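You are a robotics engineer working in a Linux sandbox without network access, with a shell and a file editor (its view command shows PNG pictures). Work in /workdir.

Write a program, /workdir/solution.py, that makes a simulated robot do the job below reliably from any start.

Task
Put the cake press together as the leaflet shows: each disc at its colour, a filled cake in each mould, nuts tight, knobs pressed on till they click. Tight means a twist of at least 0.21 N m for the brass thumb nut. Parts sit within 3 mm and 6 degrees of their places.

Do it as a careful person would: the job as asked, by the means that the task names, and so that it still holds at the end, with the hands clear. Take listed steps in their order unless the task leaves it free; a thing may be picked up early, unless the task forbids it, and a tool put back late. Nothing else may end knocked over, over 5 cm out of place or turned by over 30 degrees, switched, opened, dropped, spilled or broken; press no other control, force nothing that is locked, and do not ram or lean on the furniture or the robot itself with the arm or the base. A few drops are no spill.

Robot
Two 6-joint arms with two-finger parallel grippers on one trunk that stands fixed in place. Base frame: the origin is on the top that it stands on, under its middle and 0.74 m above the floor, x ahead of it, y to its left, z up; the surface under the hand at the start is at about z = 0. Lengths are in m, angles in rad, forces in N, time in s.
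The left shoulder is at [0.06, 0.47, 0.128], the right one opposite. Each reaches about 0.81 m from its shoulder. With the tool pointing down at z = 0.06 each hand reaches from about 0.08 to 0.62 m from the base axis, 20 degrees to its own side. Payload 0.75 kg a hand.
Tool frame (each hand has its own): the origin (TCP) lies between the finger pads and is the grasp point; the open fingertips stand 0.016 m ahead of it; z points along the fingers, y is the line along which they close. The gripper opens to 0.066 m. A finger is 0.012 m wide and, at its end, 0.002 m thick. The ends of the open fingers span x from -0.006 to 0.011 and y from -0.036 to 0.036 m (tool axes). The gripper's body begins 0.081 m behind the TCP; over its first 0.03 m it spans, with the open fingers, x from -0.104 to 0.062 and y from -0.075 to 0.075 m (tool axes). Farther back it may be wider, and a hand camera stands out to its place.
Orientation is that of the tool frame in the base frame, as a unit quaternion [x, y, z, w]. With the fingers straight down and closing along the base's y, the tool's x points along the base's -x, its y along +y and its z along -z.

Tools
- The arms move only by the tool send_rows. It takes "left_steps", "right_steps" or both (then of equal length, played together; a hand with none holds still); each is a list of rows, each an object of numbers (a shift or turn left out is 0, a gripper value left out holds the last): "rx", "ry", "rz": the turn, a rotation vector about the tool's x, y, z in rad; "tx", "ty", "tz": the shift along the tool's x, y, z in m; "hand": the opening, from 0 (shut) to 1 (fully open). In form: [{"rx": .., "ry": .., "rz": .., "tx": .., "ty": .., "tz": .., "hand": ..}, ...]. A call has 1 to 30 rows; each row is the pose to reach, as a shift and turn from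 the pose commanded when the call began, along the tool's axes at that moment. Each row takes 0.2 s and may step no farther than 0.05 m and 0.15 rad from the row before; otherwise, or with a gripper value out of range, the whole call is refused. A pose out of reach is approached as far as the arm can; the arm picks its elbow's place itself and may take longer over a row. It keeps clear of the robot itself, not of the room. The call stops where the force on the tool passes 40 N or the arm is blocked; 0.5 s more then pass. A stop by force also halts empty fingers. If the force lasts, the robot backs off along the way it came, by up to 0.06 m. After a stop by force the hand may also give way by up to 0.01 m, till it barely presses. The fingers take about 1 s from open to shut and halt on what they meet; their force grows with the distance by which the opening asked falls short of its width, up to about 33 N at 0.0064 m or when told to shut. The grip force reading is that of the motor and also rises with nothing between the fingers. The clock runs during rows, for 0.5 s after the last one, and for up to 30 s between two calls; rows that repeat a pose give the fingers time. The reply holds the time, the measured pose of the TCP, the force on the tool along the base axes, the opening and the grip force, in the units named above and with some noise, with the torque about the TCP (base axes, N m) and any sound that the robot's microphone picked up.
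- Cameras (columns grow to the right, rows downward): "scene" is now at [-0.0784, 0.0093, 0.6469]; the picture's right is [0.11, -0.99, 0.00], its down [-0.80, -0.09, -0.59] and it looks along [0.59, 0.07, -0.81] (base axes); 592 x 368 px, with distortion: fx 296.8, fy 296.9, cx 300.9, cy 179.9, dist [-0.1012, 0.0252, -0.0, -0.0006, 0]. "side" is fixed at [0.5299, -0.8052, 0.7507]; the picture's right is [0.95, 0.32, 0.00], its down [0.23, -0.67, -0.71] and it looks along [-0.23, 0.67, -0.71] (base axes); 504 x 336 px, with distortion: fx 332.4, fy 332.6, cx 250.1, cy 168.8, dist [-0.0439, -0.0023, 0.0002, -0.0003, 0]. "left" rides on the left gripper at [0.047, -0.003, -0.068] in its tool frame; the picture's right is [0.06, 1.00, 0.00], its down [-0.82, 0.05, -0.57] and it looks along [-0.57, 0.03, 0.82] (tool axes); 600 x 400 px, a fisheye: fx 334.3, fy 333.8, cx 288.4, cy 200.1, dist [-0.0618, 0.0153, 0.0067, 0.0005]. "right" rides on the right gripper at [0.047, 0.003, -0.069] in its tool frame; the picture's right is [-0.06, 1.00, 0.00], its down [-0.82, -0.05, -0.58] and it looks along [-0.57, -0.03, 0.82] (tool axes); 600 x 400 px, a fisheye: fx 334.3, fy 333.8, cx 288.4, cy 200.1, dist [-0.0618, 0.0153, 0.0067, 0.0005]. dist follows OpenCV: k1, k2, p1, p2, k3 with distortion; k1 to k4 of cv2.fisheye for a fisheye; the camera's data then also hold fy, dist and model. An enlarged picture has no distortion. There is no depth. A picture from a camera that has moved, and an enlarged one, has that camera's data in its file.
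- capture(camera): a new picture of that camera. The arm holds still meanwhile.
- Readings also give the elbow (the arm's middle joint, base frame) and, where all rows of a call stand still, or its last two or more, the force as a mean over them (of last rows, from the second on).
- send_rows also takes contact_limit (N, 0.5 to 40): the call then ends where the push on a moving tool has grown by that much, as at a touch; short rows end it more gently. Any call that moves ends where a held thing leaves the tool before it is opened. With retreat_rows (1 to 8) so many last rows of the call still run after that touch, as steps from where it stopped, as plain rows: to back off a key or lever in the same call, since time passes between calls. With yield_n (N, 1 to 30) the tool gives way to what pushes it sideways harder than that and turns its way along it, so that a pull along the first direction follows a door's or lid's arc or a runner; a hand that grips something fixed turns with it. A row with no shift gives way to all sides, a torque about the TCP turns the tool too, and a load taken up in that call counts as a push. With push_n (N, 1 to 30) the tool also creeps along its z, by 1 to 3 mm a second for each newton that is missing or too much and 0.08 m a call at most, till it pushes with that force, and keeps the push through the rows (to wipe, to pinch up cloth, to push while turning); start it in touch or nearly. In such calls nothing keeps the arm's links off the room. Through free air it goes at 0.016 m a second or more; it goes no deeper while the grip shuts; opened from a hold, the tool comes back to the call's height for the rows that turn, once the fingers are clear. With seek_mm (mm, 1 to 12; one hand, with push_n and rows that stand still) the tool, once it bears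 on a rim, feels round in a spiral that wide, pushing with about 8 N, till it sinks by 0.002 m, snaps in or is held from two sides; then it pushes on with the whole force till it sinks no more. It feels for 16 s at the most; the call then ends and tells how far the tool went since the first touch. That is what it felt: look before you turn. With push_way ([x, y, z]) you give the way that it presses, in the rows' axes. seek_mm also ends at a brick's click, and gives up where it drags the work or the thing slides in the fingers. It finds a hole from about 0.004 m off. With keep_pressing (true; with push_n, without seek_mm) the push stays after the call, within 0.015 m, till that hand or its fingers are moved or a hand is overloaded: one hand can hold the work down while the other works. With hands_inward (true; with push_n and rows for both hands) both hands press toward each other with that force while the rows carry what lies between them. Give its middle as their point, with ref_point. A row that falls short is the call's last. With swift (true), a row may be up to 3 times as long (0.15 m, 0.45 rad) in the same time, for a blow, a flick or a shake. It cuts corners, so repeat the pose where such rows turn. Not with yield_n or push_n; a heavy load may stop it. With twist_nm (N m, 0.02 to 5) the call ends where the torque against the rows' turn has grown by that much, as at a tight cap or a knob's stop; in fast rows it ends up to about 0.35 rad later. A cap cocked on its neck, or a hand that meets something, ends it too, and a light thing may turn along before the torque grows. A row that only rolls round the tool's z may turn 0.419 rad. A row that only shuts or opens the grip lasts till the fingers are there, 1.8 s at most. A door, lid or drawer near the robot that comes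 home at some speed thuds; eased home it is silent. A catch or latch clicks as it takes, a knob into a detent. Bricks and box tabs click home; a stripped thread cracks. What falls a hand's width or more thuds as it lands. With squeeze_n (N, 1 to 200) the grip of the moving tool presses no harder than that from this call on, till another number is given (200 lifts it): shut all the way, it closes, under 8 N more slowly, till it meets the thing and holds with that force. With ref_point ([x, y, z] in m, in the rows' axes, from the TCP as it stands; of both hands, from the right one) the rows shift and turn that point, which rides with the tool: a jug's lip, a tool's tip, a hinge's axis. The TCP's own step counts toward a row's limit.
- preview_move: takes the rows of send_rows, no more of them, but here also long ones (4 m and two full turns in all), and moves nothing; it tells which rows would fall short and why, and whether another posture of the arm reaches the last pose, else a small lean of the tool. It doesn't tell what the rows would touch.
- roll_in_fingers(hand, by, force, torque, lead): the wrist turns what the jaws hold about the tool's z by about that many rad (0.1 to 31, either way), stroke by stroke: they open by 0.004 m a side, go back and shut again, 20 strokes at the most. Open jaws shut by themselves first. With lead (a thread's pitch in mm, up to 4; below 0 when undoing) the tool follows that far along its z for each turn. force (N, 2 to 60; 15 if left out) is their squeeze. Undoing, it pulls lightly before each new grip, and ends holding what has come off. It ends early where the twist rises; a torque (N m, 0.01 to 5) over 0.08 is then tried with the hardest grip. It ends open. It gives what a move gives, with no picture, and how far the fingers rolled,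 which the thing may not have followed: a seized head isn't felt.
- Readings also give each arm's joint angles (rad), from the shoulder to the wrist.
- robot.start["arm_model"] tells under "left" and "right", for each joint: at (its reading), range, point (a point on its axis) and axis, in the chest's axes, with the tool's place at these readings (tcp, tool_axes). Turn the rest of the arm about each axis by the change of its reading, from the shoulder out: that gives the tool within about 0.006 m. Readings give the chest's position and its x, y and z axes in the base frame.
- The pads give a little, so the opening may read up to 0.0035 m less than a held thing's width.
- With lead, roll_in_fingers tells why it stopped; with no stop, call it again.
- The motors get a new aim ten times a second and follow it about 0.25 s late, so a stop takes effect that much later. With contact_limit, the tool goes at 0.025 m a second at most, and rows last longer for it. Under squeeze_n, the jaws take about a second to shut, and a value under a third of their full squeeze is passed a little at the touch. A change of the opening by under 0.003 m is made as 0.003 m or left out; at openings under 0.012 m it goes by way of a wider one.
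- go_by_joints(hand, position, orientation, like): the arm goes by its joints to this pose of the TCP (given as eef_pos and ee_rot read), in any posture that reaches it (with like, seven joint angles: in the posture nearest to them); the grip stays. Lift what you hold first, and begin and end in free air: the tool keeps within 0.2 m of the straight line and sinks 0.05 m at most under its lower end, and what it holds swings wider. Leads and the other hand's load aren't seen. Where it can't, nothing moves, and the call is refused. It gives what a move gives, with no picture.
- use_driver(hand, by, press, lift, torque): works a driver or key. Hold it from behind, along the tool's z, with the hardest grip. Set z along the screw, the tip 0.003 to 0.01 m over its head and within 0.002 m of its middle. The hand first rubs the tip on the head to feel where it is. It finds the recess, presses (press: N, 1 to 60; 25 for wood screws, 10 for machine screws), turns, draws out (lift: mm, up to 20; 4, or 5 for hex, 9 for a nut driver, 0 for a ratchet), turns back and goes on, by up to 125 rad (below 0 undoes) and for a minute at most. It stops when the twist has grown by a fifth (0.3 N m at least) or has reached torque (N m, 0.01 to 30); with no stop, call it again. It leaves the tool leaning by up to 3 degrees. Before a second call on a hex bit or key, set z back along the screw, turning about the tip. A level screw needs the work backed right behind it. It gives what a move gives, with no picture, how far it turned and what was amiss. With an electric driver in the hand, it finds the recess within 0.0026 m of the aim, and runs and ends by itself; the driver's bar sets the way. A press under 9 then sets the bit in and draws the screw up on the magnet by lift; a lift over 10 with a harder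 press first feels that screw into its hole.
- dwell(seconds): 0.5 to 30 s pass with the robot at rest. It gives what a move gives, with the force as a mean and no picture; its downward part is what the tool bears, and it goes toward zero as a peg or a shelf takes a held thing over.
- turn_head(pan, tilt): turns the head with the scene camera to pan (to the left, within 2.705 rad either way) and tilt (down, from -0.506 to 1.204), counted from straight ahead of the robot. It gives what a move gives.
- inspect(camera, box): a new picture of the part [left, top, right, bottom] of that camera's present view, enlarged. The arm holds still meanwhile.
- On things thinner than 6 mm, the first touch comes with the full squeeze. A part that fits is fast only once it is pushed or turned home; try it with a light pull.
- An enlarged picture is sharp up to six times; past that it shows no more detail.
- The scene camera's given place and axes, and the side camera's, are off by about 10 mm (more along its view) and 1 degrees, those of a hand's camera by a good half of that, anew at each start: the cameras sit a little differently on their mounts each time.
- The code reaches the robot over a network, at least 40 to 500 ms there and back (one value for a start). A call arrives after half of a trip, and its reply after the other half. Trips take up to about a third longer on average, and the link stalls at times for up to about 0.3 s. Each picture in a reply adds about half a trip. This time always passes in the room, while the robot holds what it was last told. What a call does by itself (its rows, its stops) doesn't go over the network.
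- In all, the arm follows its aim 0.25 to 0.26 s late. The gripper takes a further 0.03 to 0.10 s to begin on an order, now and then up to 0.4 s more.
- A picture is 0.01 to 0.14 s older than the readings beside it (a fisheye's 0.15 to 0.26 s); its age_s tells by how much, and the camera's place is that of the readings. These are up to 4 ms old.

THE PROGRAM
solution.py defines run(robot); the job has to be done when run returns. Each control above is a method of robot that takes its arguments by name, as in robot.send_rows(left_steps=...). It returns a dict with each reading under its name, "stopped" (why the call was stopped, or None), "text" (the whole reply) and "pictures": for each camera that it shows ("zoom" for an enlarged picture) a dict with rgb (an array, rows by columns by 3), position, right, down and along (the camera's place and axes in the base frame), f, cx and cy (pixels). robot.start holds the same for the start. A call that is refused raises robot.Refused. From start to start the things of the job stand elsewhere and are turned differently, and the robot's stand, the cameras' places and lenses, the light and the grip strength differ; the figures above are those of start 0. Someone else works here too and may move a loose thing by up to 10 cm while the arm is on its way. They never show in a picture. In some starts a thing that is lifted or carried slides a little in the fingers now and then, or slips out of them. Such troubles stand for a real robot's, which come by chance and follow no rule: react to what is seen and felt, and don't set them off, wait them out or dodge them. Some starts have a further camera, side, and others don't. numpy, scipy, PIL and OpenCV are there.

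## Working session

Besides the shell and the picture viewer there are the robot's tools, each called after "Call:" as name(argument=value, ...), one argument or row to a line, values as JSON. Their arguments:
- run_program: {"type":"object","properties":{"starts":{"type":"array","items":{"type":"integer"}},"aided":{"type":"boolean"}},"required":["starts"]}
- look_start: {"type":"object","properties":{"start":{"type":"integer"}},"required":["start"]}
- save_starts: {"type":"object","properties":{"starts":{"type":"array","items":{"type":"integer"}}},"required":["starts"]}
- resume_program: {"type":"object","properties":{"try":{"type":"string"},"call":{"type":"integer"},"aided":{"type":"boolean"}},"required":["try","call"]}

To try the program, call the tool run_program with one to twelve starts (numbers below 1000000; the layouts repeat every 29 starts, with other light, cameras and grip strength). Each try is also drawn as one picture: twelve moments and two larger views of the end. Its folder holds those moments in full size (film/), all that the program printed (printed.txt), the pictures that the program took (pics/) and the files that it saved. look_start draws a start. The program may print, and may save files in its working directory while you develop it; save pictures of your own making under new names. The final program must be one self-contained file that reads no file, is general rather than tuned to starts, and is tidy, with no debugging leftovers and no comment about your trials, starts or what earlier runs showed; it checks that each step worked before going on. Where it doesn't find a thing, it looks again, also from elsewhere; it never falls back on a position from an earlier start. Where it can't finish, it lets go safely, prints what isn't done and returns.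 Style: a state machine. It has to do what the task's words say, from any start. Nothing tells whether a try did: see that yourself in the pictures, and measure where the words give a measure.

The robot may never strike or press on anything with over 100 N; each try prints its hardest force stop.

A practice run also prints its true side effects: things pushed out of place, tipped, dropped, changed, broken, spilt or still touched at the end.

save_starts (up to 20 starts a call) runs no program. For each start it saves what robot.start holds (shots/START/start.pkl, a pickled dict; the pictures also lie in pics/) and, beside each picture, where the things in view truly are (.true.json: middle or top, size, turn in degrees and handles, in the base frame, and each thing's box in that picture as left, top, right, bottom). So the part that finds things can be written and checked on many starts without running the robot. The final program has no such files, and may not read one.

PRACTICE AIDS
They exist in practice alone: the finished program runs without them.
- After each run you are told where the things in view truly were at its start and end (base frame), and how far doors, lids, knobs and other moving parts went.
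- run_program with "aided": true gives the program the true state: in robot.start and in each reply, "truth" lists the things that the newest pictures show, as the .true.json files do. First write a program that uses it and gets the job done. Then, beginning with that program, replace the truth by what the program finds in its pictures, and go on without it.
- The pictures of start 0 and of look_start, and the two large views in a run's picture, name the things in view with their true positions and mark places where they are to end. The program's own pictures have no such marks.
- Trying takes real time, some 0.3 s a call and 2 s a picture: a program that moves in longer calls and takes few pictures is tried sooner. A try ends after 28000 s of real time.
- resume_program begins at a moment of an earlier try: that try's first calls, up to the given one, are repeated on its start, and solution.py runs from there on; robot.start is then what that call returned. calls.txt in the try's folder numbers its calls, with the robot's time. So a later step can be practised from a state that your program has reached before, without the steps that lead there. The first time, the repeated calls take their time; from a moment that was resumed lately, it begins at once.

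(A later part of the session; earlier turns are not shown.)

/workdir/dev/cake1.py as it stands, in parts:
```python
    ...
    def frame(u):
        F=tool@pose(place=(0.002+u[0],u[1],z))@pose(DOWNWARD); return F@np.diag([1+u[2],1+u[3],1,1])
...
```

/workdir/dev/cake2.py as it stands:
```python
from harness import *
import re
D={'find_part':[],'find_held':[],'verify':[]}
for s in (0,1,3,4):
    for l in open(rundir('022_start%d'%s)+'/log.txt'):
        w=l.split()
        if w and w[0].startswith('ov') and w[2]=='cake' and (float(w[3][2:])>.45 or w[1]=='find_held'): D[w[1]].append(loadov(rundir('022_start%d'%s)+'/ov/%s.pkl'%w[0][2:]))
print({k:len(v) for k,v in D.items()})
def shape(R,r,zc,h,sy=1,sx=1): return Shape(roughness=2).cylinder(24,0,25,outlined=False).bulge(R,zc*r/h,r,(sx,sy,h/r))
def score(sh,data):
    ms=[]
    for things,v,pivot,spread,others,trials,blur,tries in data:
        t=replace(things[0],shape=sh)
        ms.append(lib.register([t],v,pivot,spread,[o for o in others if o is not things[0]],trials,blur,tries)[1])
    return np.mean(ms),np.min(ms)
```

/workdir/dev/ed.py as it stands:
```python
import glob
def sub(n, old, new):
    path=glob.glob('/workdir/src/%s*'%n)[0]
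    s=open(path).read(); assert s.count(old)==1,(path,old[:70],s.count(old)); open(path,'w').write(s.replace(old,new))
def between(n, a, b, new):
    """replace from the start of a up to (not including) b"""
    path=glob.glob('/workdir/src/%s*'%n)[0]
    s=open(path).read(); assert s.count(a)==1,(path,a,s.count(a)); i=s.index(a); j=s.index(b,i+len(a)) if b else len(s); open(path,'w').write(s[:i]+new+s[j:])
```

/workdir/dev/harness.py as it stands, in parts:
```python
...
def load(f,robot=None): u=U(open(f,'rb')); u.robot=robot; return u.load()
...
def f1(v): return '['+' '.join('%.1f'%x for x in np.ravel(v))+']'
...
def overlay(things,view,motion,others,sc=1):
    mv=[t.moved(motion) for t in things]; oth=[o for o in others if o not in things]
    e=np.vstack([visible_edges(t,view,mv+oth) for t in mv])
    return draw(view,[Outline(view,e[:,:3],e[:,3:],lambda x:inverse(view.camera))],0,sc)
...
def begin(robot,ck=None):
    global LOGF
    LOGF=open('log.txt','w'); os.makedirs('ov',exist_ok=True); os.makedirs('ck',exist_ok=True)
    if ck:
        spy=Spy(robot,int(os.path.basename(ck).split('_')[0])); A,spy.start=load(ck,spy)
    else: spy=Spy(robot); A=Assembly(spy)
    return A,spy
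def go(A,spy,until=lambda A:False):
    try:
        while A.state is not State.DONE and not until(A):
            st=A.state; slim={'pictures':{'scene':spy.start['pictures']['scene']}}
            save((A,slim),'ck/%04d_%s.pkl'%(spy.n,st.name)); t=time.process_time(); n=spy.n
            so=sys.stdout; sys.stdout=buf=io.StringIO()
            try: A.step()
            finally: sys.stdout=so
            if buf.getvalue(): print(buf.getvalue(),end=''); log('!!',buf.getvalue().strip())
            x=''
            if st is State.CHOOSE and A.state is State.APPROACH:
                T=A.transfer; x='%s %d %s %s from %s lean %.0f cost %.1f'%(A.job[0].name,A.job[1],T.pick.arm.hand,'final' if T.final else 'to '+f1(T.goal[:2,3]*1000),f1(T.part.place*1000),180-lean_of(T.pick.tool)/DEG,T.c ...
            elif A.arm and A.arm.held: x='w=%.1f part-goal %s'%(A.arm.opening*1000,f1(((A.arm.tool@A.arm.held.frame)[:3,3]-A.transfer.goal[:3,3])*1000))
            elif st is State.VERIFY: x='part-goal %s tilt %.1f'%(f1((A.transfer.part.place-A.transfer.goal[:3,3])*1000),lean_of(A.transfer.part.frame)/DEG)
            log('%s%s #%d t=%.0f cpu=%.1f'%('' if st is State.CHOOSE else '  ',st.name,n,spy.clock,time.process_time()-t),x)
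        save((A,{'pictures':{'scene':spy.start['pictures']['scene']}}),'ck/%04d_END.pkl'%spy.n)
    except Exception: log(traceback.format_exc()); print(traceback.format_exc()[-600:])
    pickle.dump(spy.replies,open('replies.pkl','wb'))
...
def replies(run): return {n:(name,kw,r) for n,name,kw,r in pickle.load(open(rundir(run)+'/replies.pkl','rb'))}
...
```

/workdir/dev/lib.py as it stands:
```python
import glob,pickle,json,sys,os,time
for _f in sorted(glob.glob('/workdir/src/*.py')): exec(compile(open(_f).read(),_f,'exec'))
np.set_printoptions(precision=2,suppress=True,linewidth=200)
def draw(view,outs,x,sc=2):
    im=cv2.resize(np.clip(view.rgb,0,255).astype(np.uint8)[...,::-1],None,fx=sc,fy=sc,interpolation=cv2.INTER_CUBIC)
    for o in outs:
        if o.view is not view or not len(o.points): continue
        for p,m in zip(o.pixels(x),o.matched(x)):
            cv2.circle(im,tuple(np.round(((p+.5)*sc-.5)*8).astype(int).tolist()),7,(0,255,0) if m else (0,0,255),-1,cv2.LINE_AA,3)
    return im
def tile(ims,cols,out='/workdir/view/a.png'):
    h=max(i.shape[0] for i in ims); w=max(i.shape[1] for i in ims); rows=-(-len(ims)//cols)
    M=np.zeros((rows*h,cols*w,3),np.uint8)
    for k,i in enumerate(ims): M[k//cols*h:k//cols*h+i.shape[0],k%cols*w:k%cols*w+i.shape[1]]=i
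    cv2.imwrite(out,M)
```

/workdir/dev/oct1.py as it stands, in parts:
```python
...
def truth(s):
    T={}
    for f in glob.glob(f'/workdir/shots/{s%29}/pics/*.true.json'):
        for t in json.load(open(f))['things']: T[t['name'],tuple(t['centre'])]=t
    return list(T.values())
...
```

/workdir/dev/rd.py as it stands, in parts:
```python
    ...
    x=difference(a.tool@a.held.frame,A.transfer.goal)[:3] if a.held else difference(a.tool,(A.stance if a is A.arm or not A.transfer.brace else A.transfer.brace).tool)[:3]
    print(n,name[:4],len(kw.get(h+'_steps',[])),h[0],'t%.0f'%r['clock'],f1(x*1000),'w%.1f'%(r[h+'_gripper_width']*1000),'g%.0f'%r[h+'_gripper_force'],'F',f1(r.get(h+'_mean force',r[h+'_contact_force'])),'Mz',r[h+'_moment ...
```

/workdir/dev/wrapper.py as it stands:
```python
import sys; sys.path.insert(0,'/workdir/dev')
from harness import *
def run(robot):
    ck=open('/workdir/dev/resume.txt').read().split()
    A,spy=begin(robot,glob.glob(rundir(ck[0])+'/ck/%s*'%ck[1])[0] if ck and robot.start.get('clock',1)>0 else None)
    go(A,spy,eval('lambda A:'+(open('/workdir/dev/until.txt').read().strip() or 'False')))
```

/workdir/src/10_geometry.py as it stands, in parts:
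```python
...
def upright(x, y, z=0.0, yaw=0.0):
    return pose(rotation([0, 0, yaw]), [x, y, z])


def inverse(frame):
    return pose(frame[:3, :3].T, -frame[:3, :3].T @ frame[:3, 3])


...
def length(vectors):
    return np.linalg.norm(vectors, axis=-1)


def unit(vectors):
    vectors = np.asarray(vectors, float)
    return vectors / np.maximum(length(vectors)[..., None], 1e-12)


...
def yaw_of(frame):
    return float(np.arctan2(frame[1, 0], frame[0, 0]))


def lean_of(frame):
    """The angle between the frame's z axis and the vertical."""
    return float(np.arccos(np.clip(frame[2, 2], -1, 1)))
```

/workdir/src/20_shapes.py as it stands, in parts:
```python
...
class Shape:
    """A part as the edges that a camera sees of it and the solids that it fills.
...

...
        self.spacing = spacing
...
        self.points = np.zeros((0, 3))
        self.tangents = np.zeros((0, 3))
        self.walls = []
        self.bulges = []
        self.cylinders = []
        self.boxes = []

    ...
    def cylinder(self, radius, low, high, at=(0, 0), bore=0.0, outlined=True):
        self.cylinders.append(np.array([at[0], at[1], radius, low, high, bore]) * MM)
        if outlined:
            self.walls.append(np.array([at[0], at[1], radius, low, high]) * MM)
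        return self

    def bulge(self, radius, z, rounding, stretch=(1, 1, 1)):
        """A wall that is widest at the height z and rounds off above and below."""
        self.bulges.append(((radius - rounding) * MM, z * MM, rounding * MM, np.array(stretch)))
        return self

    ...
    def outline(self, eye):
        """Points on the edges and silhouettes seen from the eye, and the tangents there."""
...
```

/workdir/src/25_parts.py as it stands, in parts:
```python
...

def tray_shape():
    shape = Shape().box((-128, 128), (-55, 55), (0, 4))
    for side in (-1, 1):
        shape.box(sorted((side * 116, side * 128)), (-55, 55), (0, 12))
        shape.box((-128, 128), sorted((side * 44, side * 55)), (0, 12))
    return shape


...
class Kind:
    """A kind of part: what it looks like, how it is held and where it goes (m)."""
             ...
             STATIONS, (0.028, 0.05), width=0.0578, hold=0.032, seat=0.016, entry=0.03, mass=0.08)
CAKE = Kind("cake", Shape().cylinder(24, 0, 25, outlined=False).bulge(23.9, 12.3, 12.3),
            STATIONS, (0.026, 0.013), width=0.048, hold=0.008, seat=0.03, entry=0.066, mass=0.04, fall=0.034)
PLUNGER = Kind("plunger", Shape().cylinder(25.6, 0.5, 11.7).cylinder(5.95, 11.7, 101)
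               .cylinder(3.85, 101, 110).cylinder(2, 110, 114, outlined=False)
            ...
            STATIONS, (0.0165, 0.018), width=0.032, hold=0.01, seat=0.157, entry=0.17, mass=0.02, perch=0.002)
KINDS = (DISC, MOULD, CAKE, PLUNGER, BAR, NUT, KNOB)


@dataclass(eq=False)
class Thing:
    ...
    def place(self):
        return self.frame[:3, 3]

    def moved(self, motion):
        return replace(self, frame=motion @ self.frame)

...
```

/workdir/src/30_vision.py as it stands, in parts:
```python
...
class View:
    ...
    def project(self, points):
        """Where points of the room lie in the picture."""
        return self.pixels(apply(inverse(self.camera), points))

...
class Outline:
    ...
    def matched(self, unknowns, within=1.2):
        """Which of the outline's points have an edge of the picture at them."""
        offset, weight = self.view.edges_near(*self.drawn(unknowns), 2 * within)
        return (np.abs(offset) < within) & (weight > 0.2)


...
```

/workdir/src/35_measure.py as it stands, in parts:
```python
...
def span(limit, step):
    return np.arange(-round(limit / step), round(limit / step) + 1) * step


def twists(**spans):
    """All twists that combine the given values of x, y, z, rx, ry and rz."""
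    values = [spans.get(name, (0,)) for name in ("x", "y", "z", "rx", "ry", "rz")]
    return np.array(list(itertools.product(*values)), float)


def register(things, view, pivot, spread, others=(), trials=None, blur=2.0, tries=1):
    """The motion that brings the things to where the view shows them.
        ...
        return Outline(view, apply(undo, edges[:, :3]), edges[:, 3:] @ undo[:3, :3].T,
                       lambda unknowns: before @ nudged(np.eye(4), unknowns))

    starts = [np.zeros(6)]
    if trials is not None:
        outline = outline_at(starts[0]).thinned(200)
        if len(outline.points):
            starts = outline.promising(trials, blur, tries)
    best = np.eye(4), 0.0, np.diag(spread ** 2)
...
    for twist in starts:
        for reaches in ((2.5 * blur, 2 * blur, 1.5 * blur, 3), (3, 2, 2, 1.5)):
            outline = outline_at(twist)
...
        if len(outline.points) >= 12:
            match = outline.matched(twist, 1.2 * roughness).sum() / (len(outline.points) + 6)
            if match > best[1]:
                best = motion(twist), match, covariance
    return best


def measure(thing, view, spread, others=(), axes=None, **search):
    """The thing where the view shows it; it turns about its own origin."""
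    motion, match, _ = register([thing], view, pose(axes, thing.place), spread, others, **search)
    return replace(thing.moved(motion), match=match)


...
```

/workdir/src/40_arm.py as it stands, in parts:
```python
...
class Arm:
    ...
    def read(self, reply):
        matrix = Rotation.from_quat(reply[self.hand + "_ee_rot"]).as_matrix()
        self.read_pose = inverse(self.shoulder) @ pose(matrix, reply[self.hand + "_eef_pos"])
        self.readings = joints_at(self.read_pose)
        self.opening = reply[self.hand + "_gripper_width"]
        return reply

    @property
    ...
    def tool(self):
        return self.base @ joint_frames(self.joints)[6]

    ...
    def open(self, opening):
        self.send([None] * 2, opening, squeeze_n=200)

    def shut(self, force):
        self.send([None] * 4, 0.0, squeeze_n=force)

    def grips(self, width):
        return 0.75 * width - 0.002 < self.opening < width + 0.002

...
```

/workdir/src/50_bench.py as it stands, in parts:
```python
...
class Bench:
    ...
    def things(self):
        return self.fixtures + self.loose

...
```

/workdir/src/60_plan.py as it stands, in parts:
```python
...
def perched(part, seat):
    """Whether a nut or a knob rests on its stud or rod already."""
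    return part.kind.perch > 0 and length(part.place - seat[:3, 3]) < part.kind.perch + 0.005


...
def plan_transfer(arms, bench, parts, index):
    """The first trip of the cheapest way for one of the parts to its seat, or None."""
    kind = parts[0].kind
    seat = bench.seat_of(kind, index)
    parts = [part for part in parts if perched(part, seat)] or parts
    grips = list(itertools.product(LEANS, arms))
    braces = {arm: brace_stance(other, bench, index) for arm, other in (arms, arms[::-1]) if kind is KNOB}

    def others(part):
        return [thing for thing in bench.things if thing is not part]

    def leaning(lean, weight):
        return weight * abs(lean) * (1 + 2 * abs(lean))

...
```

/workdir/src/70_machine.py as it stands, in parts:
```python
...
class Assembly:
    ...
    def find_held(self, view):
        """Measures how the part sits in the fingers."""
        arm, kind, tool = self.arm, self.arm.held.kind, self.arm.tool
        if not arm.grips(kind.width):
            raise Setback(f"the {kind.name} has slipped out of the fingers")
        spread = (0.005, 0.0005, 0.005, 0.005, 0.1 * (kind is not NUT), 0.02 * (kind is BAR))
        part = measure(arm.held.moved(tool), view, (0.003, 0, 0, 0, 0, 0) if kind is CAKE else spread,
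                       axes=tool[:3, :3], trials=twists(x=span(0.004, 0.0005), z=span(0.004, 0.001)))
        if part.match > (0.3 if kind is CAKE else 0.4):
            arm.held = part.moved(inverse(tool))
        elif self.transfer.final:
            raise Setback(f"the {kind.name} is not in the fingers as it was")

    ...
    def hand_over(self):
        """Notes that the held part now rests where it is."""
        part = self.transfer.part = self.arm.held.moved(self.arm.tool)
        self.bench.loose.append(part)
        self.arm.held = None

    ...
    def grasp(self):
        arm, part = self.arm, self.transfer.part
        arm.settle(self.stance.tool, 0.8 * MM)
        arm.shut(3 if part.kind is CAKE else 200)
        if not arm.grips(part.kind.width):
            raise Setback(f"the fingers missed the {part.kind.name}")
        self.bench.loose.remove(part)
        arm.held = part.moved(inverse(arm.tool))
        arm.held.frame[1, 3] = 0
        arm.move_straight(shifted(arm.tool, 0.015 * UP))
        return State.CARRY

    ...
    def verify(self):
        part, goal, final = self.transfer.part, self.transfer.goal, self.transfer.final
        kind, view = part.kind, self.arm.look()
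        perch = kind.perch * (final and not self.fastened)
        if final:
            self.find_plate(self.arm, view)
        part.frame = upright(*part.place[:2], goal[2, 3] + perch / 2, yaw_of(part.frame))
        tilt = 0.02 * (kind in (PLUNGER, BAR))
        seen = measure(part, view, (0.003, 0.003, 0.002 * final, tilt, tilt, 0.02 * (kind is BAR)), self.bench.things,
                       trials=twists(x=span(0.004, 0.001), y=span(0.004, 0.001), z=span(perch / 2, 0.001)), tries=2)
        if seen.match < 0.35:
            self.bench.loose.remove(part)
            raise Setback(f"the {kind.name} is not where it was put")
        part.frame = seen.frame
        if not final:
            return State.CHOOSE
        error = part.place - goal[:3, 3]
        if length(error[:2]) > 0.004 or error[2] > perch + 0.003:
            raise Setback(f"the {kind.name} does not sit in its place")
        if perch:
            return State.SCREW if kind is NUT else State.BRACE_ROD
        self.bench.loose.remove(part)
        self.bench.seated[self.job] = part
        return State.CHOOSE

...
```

View /workdir/view/a.png

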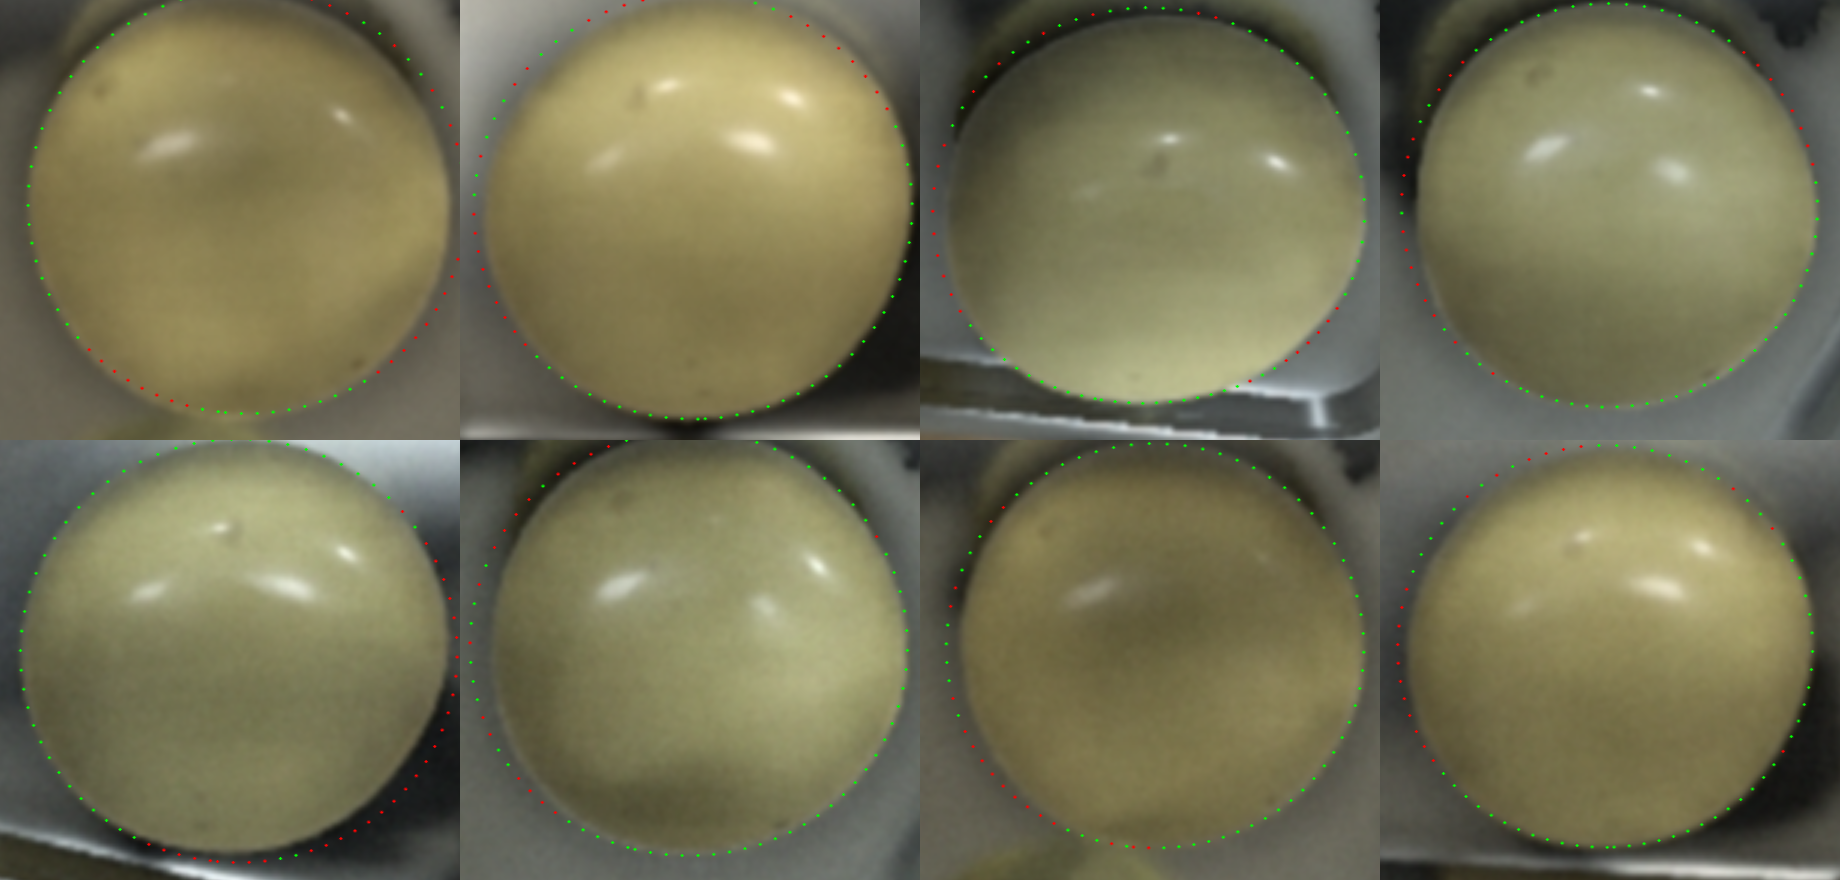

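```bash
cd /workdir/dev; python3 - <<'EOF'
from ed import *
sub('20','''    def __init__(self, spacing=2.0):
        self.spacing = spacing
''','''    def __init__(self, spacing=2.0, roughness=1.0):
        self.spacing = spacing
        self.roughness = roughness   # how many times farther its edges stray than those of a machined part
''')
sub('35','''    best = np.eye(4), 0.0, np.diag(spread ** 2)
''','''    best = np.eye(4), 0.0, np.diag(spread ** 2)
    roughness = things[0].shape.roughness
''')
sub('35','''            twist, covariance = fit([outline], twist, spread, reaches)
''','''            twist, covariance = fit([outline], twist, spread, np.maximum(reaches, 1.5 * roughness ** 2))
''')
sub('35','match = outline.matched(twist).sum()','match = outline.matched(twist, 1.2 * roughness).sum()')
EOF
sed -i 's/return Shape().cyl/return Shape(roughness=2).cyl/' cake2.py
cat > cake3.py <<'EOF'
exec(open('cake2.py').read())
for R in (22.7,23.0,23.3,23.6):
    print(R,[f1(np.array(score(shape(R,r,13,13),D['find_part'][::2]))*100) for r in (7,8.5,10,12)])
EOF
python3 cake3.py
```

```text
{'find_part': 32, 'find_held': 66, 'verify': 13}
22.7 ['[81.4 71.8]', '[78.4 70.5]', '[80.0 65.4]', '[79.7 65.4]']
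23.0 ['[86.6 75.9]', '[81.0 72.2]', '[80.2 69.6]', '[80.7 72.2]']
23.3 ['[88.2 77.5]', '[87.8 81.2]', '[82.0 68.8]', '[79.8 71.2]']
23.6 ['[81.5 72.8]', '[85.0 80.2]', '[86.3 75.3]', '[83.8 71.6]']
```

```bash
cd /workdir/dev; cat > cake3.py <<'EOF'
exec(open('cake2.py').read())
H=[]
for things,v,pivot,spread,others,trials,blur,tries in D['find_held'][::3]:
    t=things[0]; y=pivot[:3,1]; z=t.frame[:3,2]; F=t.frame.copy(); F[:3,0]=unit(np.cross(y,z)); F[:3,1]=np.cross(z,F[:3,0])
    H.append(([replace(t,frame=F)],v,pivot,(0.005,0.0005,0,0,0,0),others,trials,blur,tries))
for sx in (1.0,1.02,1.04,1.06):
    print(sx,[f1(np.array(score(shape(23.3,8,13,13,sy,sx),H))*100) for sy in (.85,.87,.89,.91)])
sh=shape(23.3,8,13,13); ims=[]
for things,v,pivot,spread,others,trials,blur,tries in D['verify']:
    t=replace(things[0],shape=sh); o=[o for o in others if o is not things[0]]
    if t.place[2]<.02: continue
    mould=min([x for x in o if x.kind is MOULD],key=lambda x:length(x.place-t.place))
    m,ma,_=lib.register([t],v,pivot,spread,o,trials,blur,tries)
    print('%.2f'%ma,f1((t.moved(m).place-mould.place)*1000),f1((t.place-mould.place)*1000),f1((v.camera[:3,3]-mould.place)*1000))
    c=(v.project(t.place+.03*UP)*2.5).astype(int); im=overlay([t],v,m,o,2.5); ims.append(im[max(c[1]-200,0):c[1]+200,c[0]-230:c[0]+230])
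tile(ims,4)
EOF
python3 cake3.py
```

```text
{'find_part': 32, 'find_held': 66, 'verify': 13}
1.0 ['[78.4 63.8]', '[78.2 66.7]', '[73.3 60.9]', '[66.2 44.3]']
1.02 ['[77.3 54.7]', '[73.7 57.1]', '[69.8 52.5]', '[63.8 44.3]']
1.04 ['[69.9 53.0]', '[66.0 43.8]', '[61.7 39.1]', '[53.3 33.3]']
1.06 ['[64.5 50.0]', '[60.2 47.8]', '[53.6 44.3]', '[49.1 33.3]']
0.74 [1.3 -0.8 15.0] [-0.5 0.3 14.8] [-20.5 -72.8 154.1]
0.84 [-1.7 -3.4 14.5] [-0.3 -0.5 14.5] [-20.0 -45.9 174.5]
0.67 [4.6 -0.9 14.9] [0.5 -0.9 14.8] [-16.7 -44.6 176.3]
0.80 [-1.1 1.6 15.0] [-0.1 -0.3 15.0] [-17.0 36.8 173.1]
0.80 [-1.5 -3.8 13.7] [-0.4 0.1 14.6] [-25.1 -38.3 173.6]
0.79 [2.3 -2.7 13.6] [-0.2 -0.1 14.3] [-26.2 -44.3 172.4]
```

View /workdir/view/a.png

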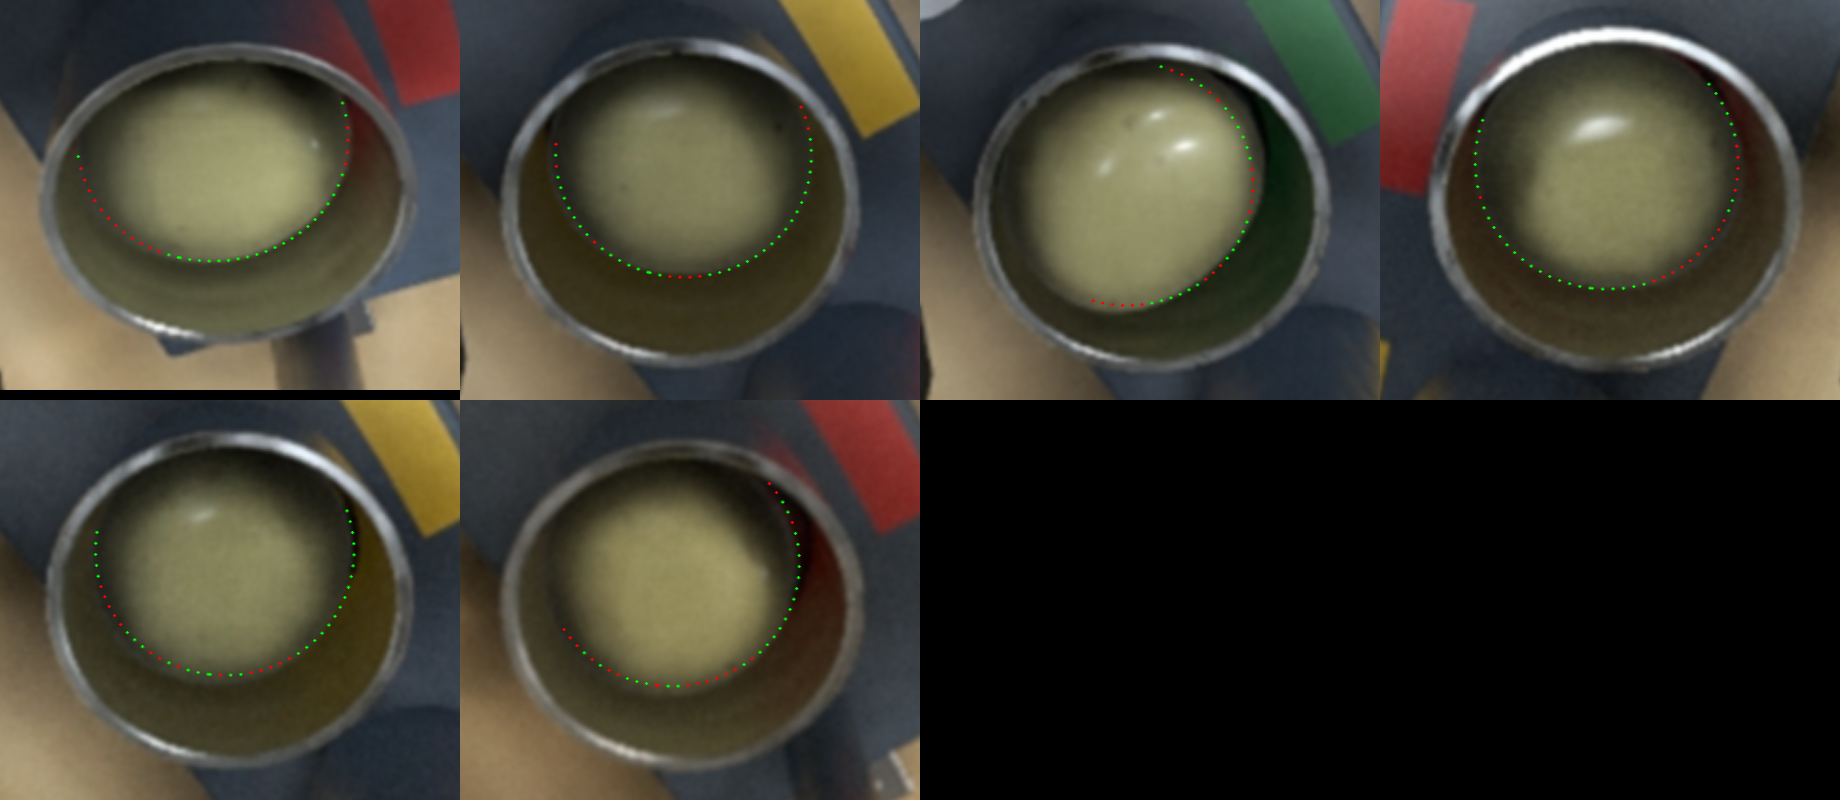

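```bash
cd /workdir/dev; python3 - <<'EOF'
from harness import *
for s in (0,1,3,4):
    R=replies('022_start%d'%s); want={'left':66,'right':66}; out=Counter()
    for n,(name,kw,r) in sorted(R.items()):
        for h in want:
            for row in kw.get(h+'_steps',[]):
                if 'hand' in row: want[h]=row['hand']*66
            if h+'_gripper_width' in r and (h+'_steps' in kw): out[h[0],round(want[h],1),round(r[h+'_gripper_width']*1000,1),round(r[h+'_gripper_force'],1)]+=1
    print(s,[k for k in sorted(out) if k[1]>0 and (k[3]>0.2 or abs(k[1]-k[2])>1)])
    print('   ',sorted({(k[2],round(k[3])) for k in out if k[1]==0}))
EOF
```

```text
0 [('l', 65.2, 62.9, 0.0), ('l', 65.2, 62.9, 0.1)]
    [(39.4, 2), (40.2, 5), (40.8, 4), (41.3, 2), (41.8, 3), (41.8, 4), (42.1, 3), (42.1, 4), (50.0, 33), (50.0, 34), (50.2, 32), (50.2, 33), (56.7, 32), (56.7, 33), (57.0, 32), (57.0, 33)]
1 [('l', 65.2, 62.9, 0.1), ('l', 65.2, 62.9, 0.2), ('l', 65.2, 63.4, 0.0), ('l', 65.2, 63.4, 0.1), ('l', 66.0, 66.0, 0.3), ('r', 60.0, 60.0, 0.3), ('r', 62.0, 60.2, 0.0), ('r', 62.0, 60.2, 0.1), ('r', 62.0, 60.2, 0.2), ('r', 62.0, 60.4, 0.0), ('r', 62.0, 60.4, 0.1), ('r', 62.0, 60.4, 0.2)]
    [(40.6, 3), (40.6, 9), (40.7, 11), (40.9, 4), (41.0, 4), (41.0, 5), (41.3, 4), (41.4, 3), (41.4, 4), (49.9, 32), (49.9, 33), (49.9, 34), (50.0, 33), (50.3, 32), (50.3, 33), (56.8, 33), (56.8, 34), (56.9, 32), (56.9, 33), (56.9, 34)]
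3 [('l', 65.2, 63.0, 0.0), ('l', 65.2, 63.0, 0.1), ('r', 62.0, 60.5, 0.0), ('r', 62.0, 60.5, 0.1), ('r', 62.0, 60.5, 0.2)]
    [(40.5, 2), (40.5, 3), (40.7, 4), (40.9, 4), (41.2, 4), (41.4, 1), (41.4, 3), (41.8, 3), (41.8, 4), (42.4, 3), (42.4, 4), (50.0, 32), (50.0, 33), (50.0, 34), (50.4, 32), (50.4, 33), (56.9, 32), (56.9, 33), (56.9, 34)]
4 [('l', 63.2, 62.8, 0.3), ('l', 65.2, 62.8, 0.0), ('l', 65.2, 62.8, 0.1), ('l', 66.0, 66.0, 0.3), ('r', 62.0, 63.2, 0.1)]
    [(40.0, 9), (40.4, 3), (40.8, 4), (40.8, 5), (40.8, 6), (41.2, 4), (41.6, 4), (42.4, 3), (42.4, 4), (44.0, 1), (44.0, 2), (49.6, 32), (49.6, 33), (50.0, 32), (50.0, 33), (50.0, 34), (56.8, 32), (56.8, 33)]
```

```bash
cd /workdir/dev; python3 - <<'EOF'
from ed import *
sub('25','''def tray_shape():''','''def cake_shape(squash=1.0):
    return Shape(roughness=2).cylinder(24, 0, 26, outlined=False).bulge(23.3, 8, 8, (1, squash, 13 / 8))


def tray_shape():''')
between('25','CAKE = Kind(','PLUNGER = Kind','''CAKE = Kind("cake", cake_shape(),
            STATIONS, (0.026, 0.013), width=0.048, hold=0.017, seat=0.03, entry=0.066, mass=0.04, fall=0.024)
''')
sub('25','''KINDS = (DISC, MOULD, CAKE, PLUNGER, BAR, NUT, KNOB)
''','''KINDS = (DISC, MOULD, CAKE, PLUNGER, BAR, NUT, KNOB)
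CAKE_GRIP = 0.042   # the opening that holds a cake with about 2 N
HELD_CAKE = cake_shape(0.88)
''')
sub('40','''        self.opening = reply[self.hand + "_gripper_width"]
''','''        self.opening = reply[self.hand + "_gripper_width"]
        self.squeeze = reply[self.hand + "_gripper_force"]
''')
sub('40','''        return 0.75 * width - 0.002 < self.opening < width + 0.002''','''        return 0.75 * width - 0.002 < self.opening < width + 0.002 and self.squeeze > 0.6''')
sub('70','''        spread = (0.005, 0.0005, 0.005, 0.005, 0.1 * (kind is not NUT), 0.02 * (kind is BAR))
        part = measure(arm.held.moved(tool), view, (0.003, 0, 0, 0, 0, 0) if kind is CAKE else spread,
                       axes=tool[:3, :3], trials=twists(x=span(0.004, 0.0005), z=span(0.004, 0.001)))
        if part.match > (0.3 if kind is CAKE else 0.4):
''','''        spread = (0.005, 0.0005, 0.005, 0.005, 0.1 * (kind is not NUT), 0.02 * (kind is BAR))
        part = measure(arm.held.moved(tool), view, (0.003, 0, 0, 0, 0, 0) if kind is CAKE else spread,
                       axes=tool[:3, :3], trials=twists(x=span(0.004, 0.0005), z=span(0.004, 0.001)))
        if part.match > 0.4:
''')
sub('70','''        arm.shut(3 if part.kind is CAKE else 200)
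''','''        if part.kind is CAKE:
            arm.open(CAKE_GRIP)
        else:
            arm.shut(200)
''')
sub('70','''        arm.held = part.moved(inverse(arm.tool))
        arm.held.frame[1, 3] = 0
''','''        if part.kind is CAKE:
            part = replace(part, shape=HELD_CAKE, frame=upright(*part.place, yaw_of(arm.tool)))
        arm.held = part.moved(inverse(arm.tool))
        arm.held.frame[1, 3] = 0
''')
sub('70','''        part = self.transfer.part = self.arm.held.moved(self.arm.tool)
''','''        part = self.transfer.part = replace(self.arm.held.moved(self.arm.tool), shape=self.arm.held.kind.shape)
''')
sub('70','''        if length(error[:2]) > 0.004 or error[2] > perch + 0.003:''','''        if length(error[:2]) > 0.004 * kind.shape.roughness or error[2] > perch + 0.003 * kind.shape.roughness:''')
sub('60','''    parts = [part for part in parts if perched(part, seat)] or parts
''','''    parts = [part for part in parts if length(part.place[:2] - seat[:2, 3]) < 0.03] or parts
''')
EOF
cat >> harness.py <<'EOF'
def truth_near(spy,name,near):
    T=spy.truth['things'] if isinstance(spy.truth,dict) else spy.truth or []
    c=sorted([t for t in T if name in t['name']],key=lambda t:length(np.array(t['centre'])-near))
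    return 'TRUE %s tilt %s'%(f1((np.array(c[0]['centre'])-near)*1000),c[0]['tilt']) if c else ''
EOF
python3 - <<'EOF'
s=open('/workdir/dev/harness.py').read()
s=s.replace("lean_of(A.transfer.part.frame)/DEG)\n","lean_of(A.transfer.part.frame)/DEG)+' '+truth_near(spy,A.job[0].name,A.transfer.goal[:3,3]+A.job[0].height/2*UP)\n")
s=s.replace("A,spy.start=load(ck,spy)\n","A,spy.start=load(ck,spy)\n        for a in A.arms: a.__dict__.setdefault('squeeze',0)\n")
open('/workdir/dev/harness.py','w').write(s)
EOF
cp wrapper.py ../solution.py; echo "022_start1 0212_CHOOSE" > resume.txt; cat until.txt
```

```text
(no output)
```

Call:
resume_program(
  try="022_start1",
  call=212,
  aided=true,
)

```text
start 1: the program ran to its end; ended at 2006 s after 792 calls; force stops 0; side effects: none; picture: runs/024_start1/film.png
truly, at the start (base frame, m): red pattern disc middle [0.44, 0.087, 0.007], turned -108.0 degrees; tall ring mould middle [0.314, 0.372, 0.025], turned -97.0 degrees; filled cake middle [0.279, -0.364, 0.017], turned -85.0 degrees; plunger middle [0.428, -0.189, 0.057], turned 39.0 degrees; yellow pattern disc middle [0.459, 0.282, 0.007], turned -58.0 degrees; tall ring mould middle [0.399, 0.373, 0.025], turned 87.0 degrees; filled cake middle [0.353, -0.358, 0.017], turned -15.0 degrees; plunger middle [0.137, -0.091, 0.057], turned -99.0 degrees; green pattern disc middle [0.372, 0.281, 0.007], turned -112.0 degrees; tall ring mould middle [0.59, 0.286, 0.025], turned -105.0 degrees; filled cake middle [0.428, -0.351, 0.017], turned 55.0 degrees; plunger middle [0.539, -0.326, 0.057], turned -134.0 degrees; guide bar middle [0.208, 0.03, 0.006], turned -90.0 degrees; black knob middle [0.112, 0.168, 0.014], turned -59.0 degrees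; black knob middle [0.214, 0.274, 0.014], turned -115.0 degrees; black knob middle [0.098, 0.343, 0.014], turned 29.0 degrees
truly, at the end (base frame, m): red pattern disc middle [0.3, 0.097, 0.023], turned -108.0 degrees; tall ring mould middle [0.3, 0.096, 0.041], turned -137.0 degrees; filled cake middle [0.299, -0.071, 0.043], turned -59.0 degrees; plunger middle [0.299, 0.014, 0.113], turned 62.0 degrees; yellow pattern disc middle [0.299, 0.015, 0.023], turned -101.0 degrees; tall ring mould middle [0.3, 0.014, 0.041], turned 47.0 degrees; filled cake middle [0.301, 0.095, 0.043], turned 40.0 degrees; plunger middle [0.301, 0.096, 0.113], turned -75.0 degrees; green pattern disc middle [0.299, -0.067, 0.023], turned -162.0 degrees; tall ring mould middle [0.3, -0.068, 0.041], turned -75.0 degrees; filled cake middle [0.298, 0.014, 0.043], turned 85.0 degrees; plunger middle [0.3, -0.068, 0.113], turned -99.0 degrees; guide bar middle [0.3, 0.015, 0.108], turned -90.0 degrees; black knob middle [0.301, 0.096, 0.171], turned -88.0 degrees; black knob middle [0.299, 0.014, 0.171], turned -54.0 degrees; black knob middle [0.098, 0.343, 0.014], turned 29.0 degrees
Setback in GRASP: the right arm was stopped: stopped in row 1 (right hand): the held thing left the tool; the commanded pose is now the measured one
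Setback in CARRY: the left arm was stopped: stopped in row 6 (left hand): the held thing left the tool; the commanded pose is now the measured one
Setback in GRASP: the fingers missed the knob
Setback in GRASP: the fingers missed the knob
Setback in GRASP: the fingers missed the knob
Setback in GRASP: the fingers missed the knob
Setback in GRASP: the fingers missed the knob
Setback in GRASP: the fingers missed the knob
Not done: knob 3
```

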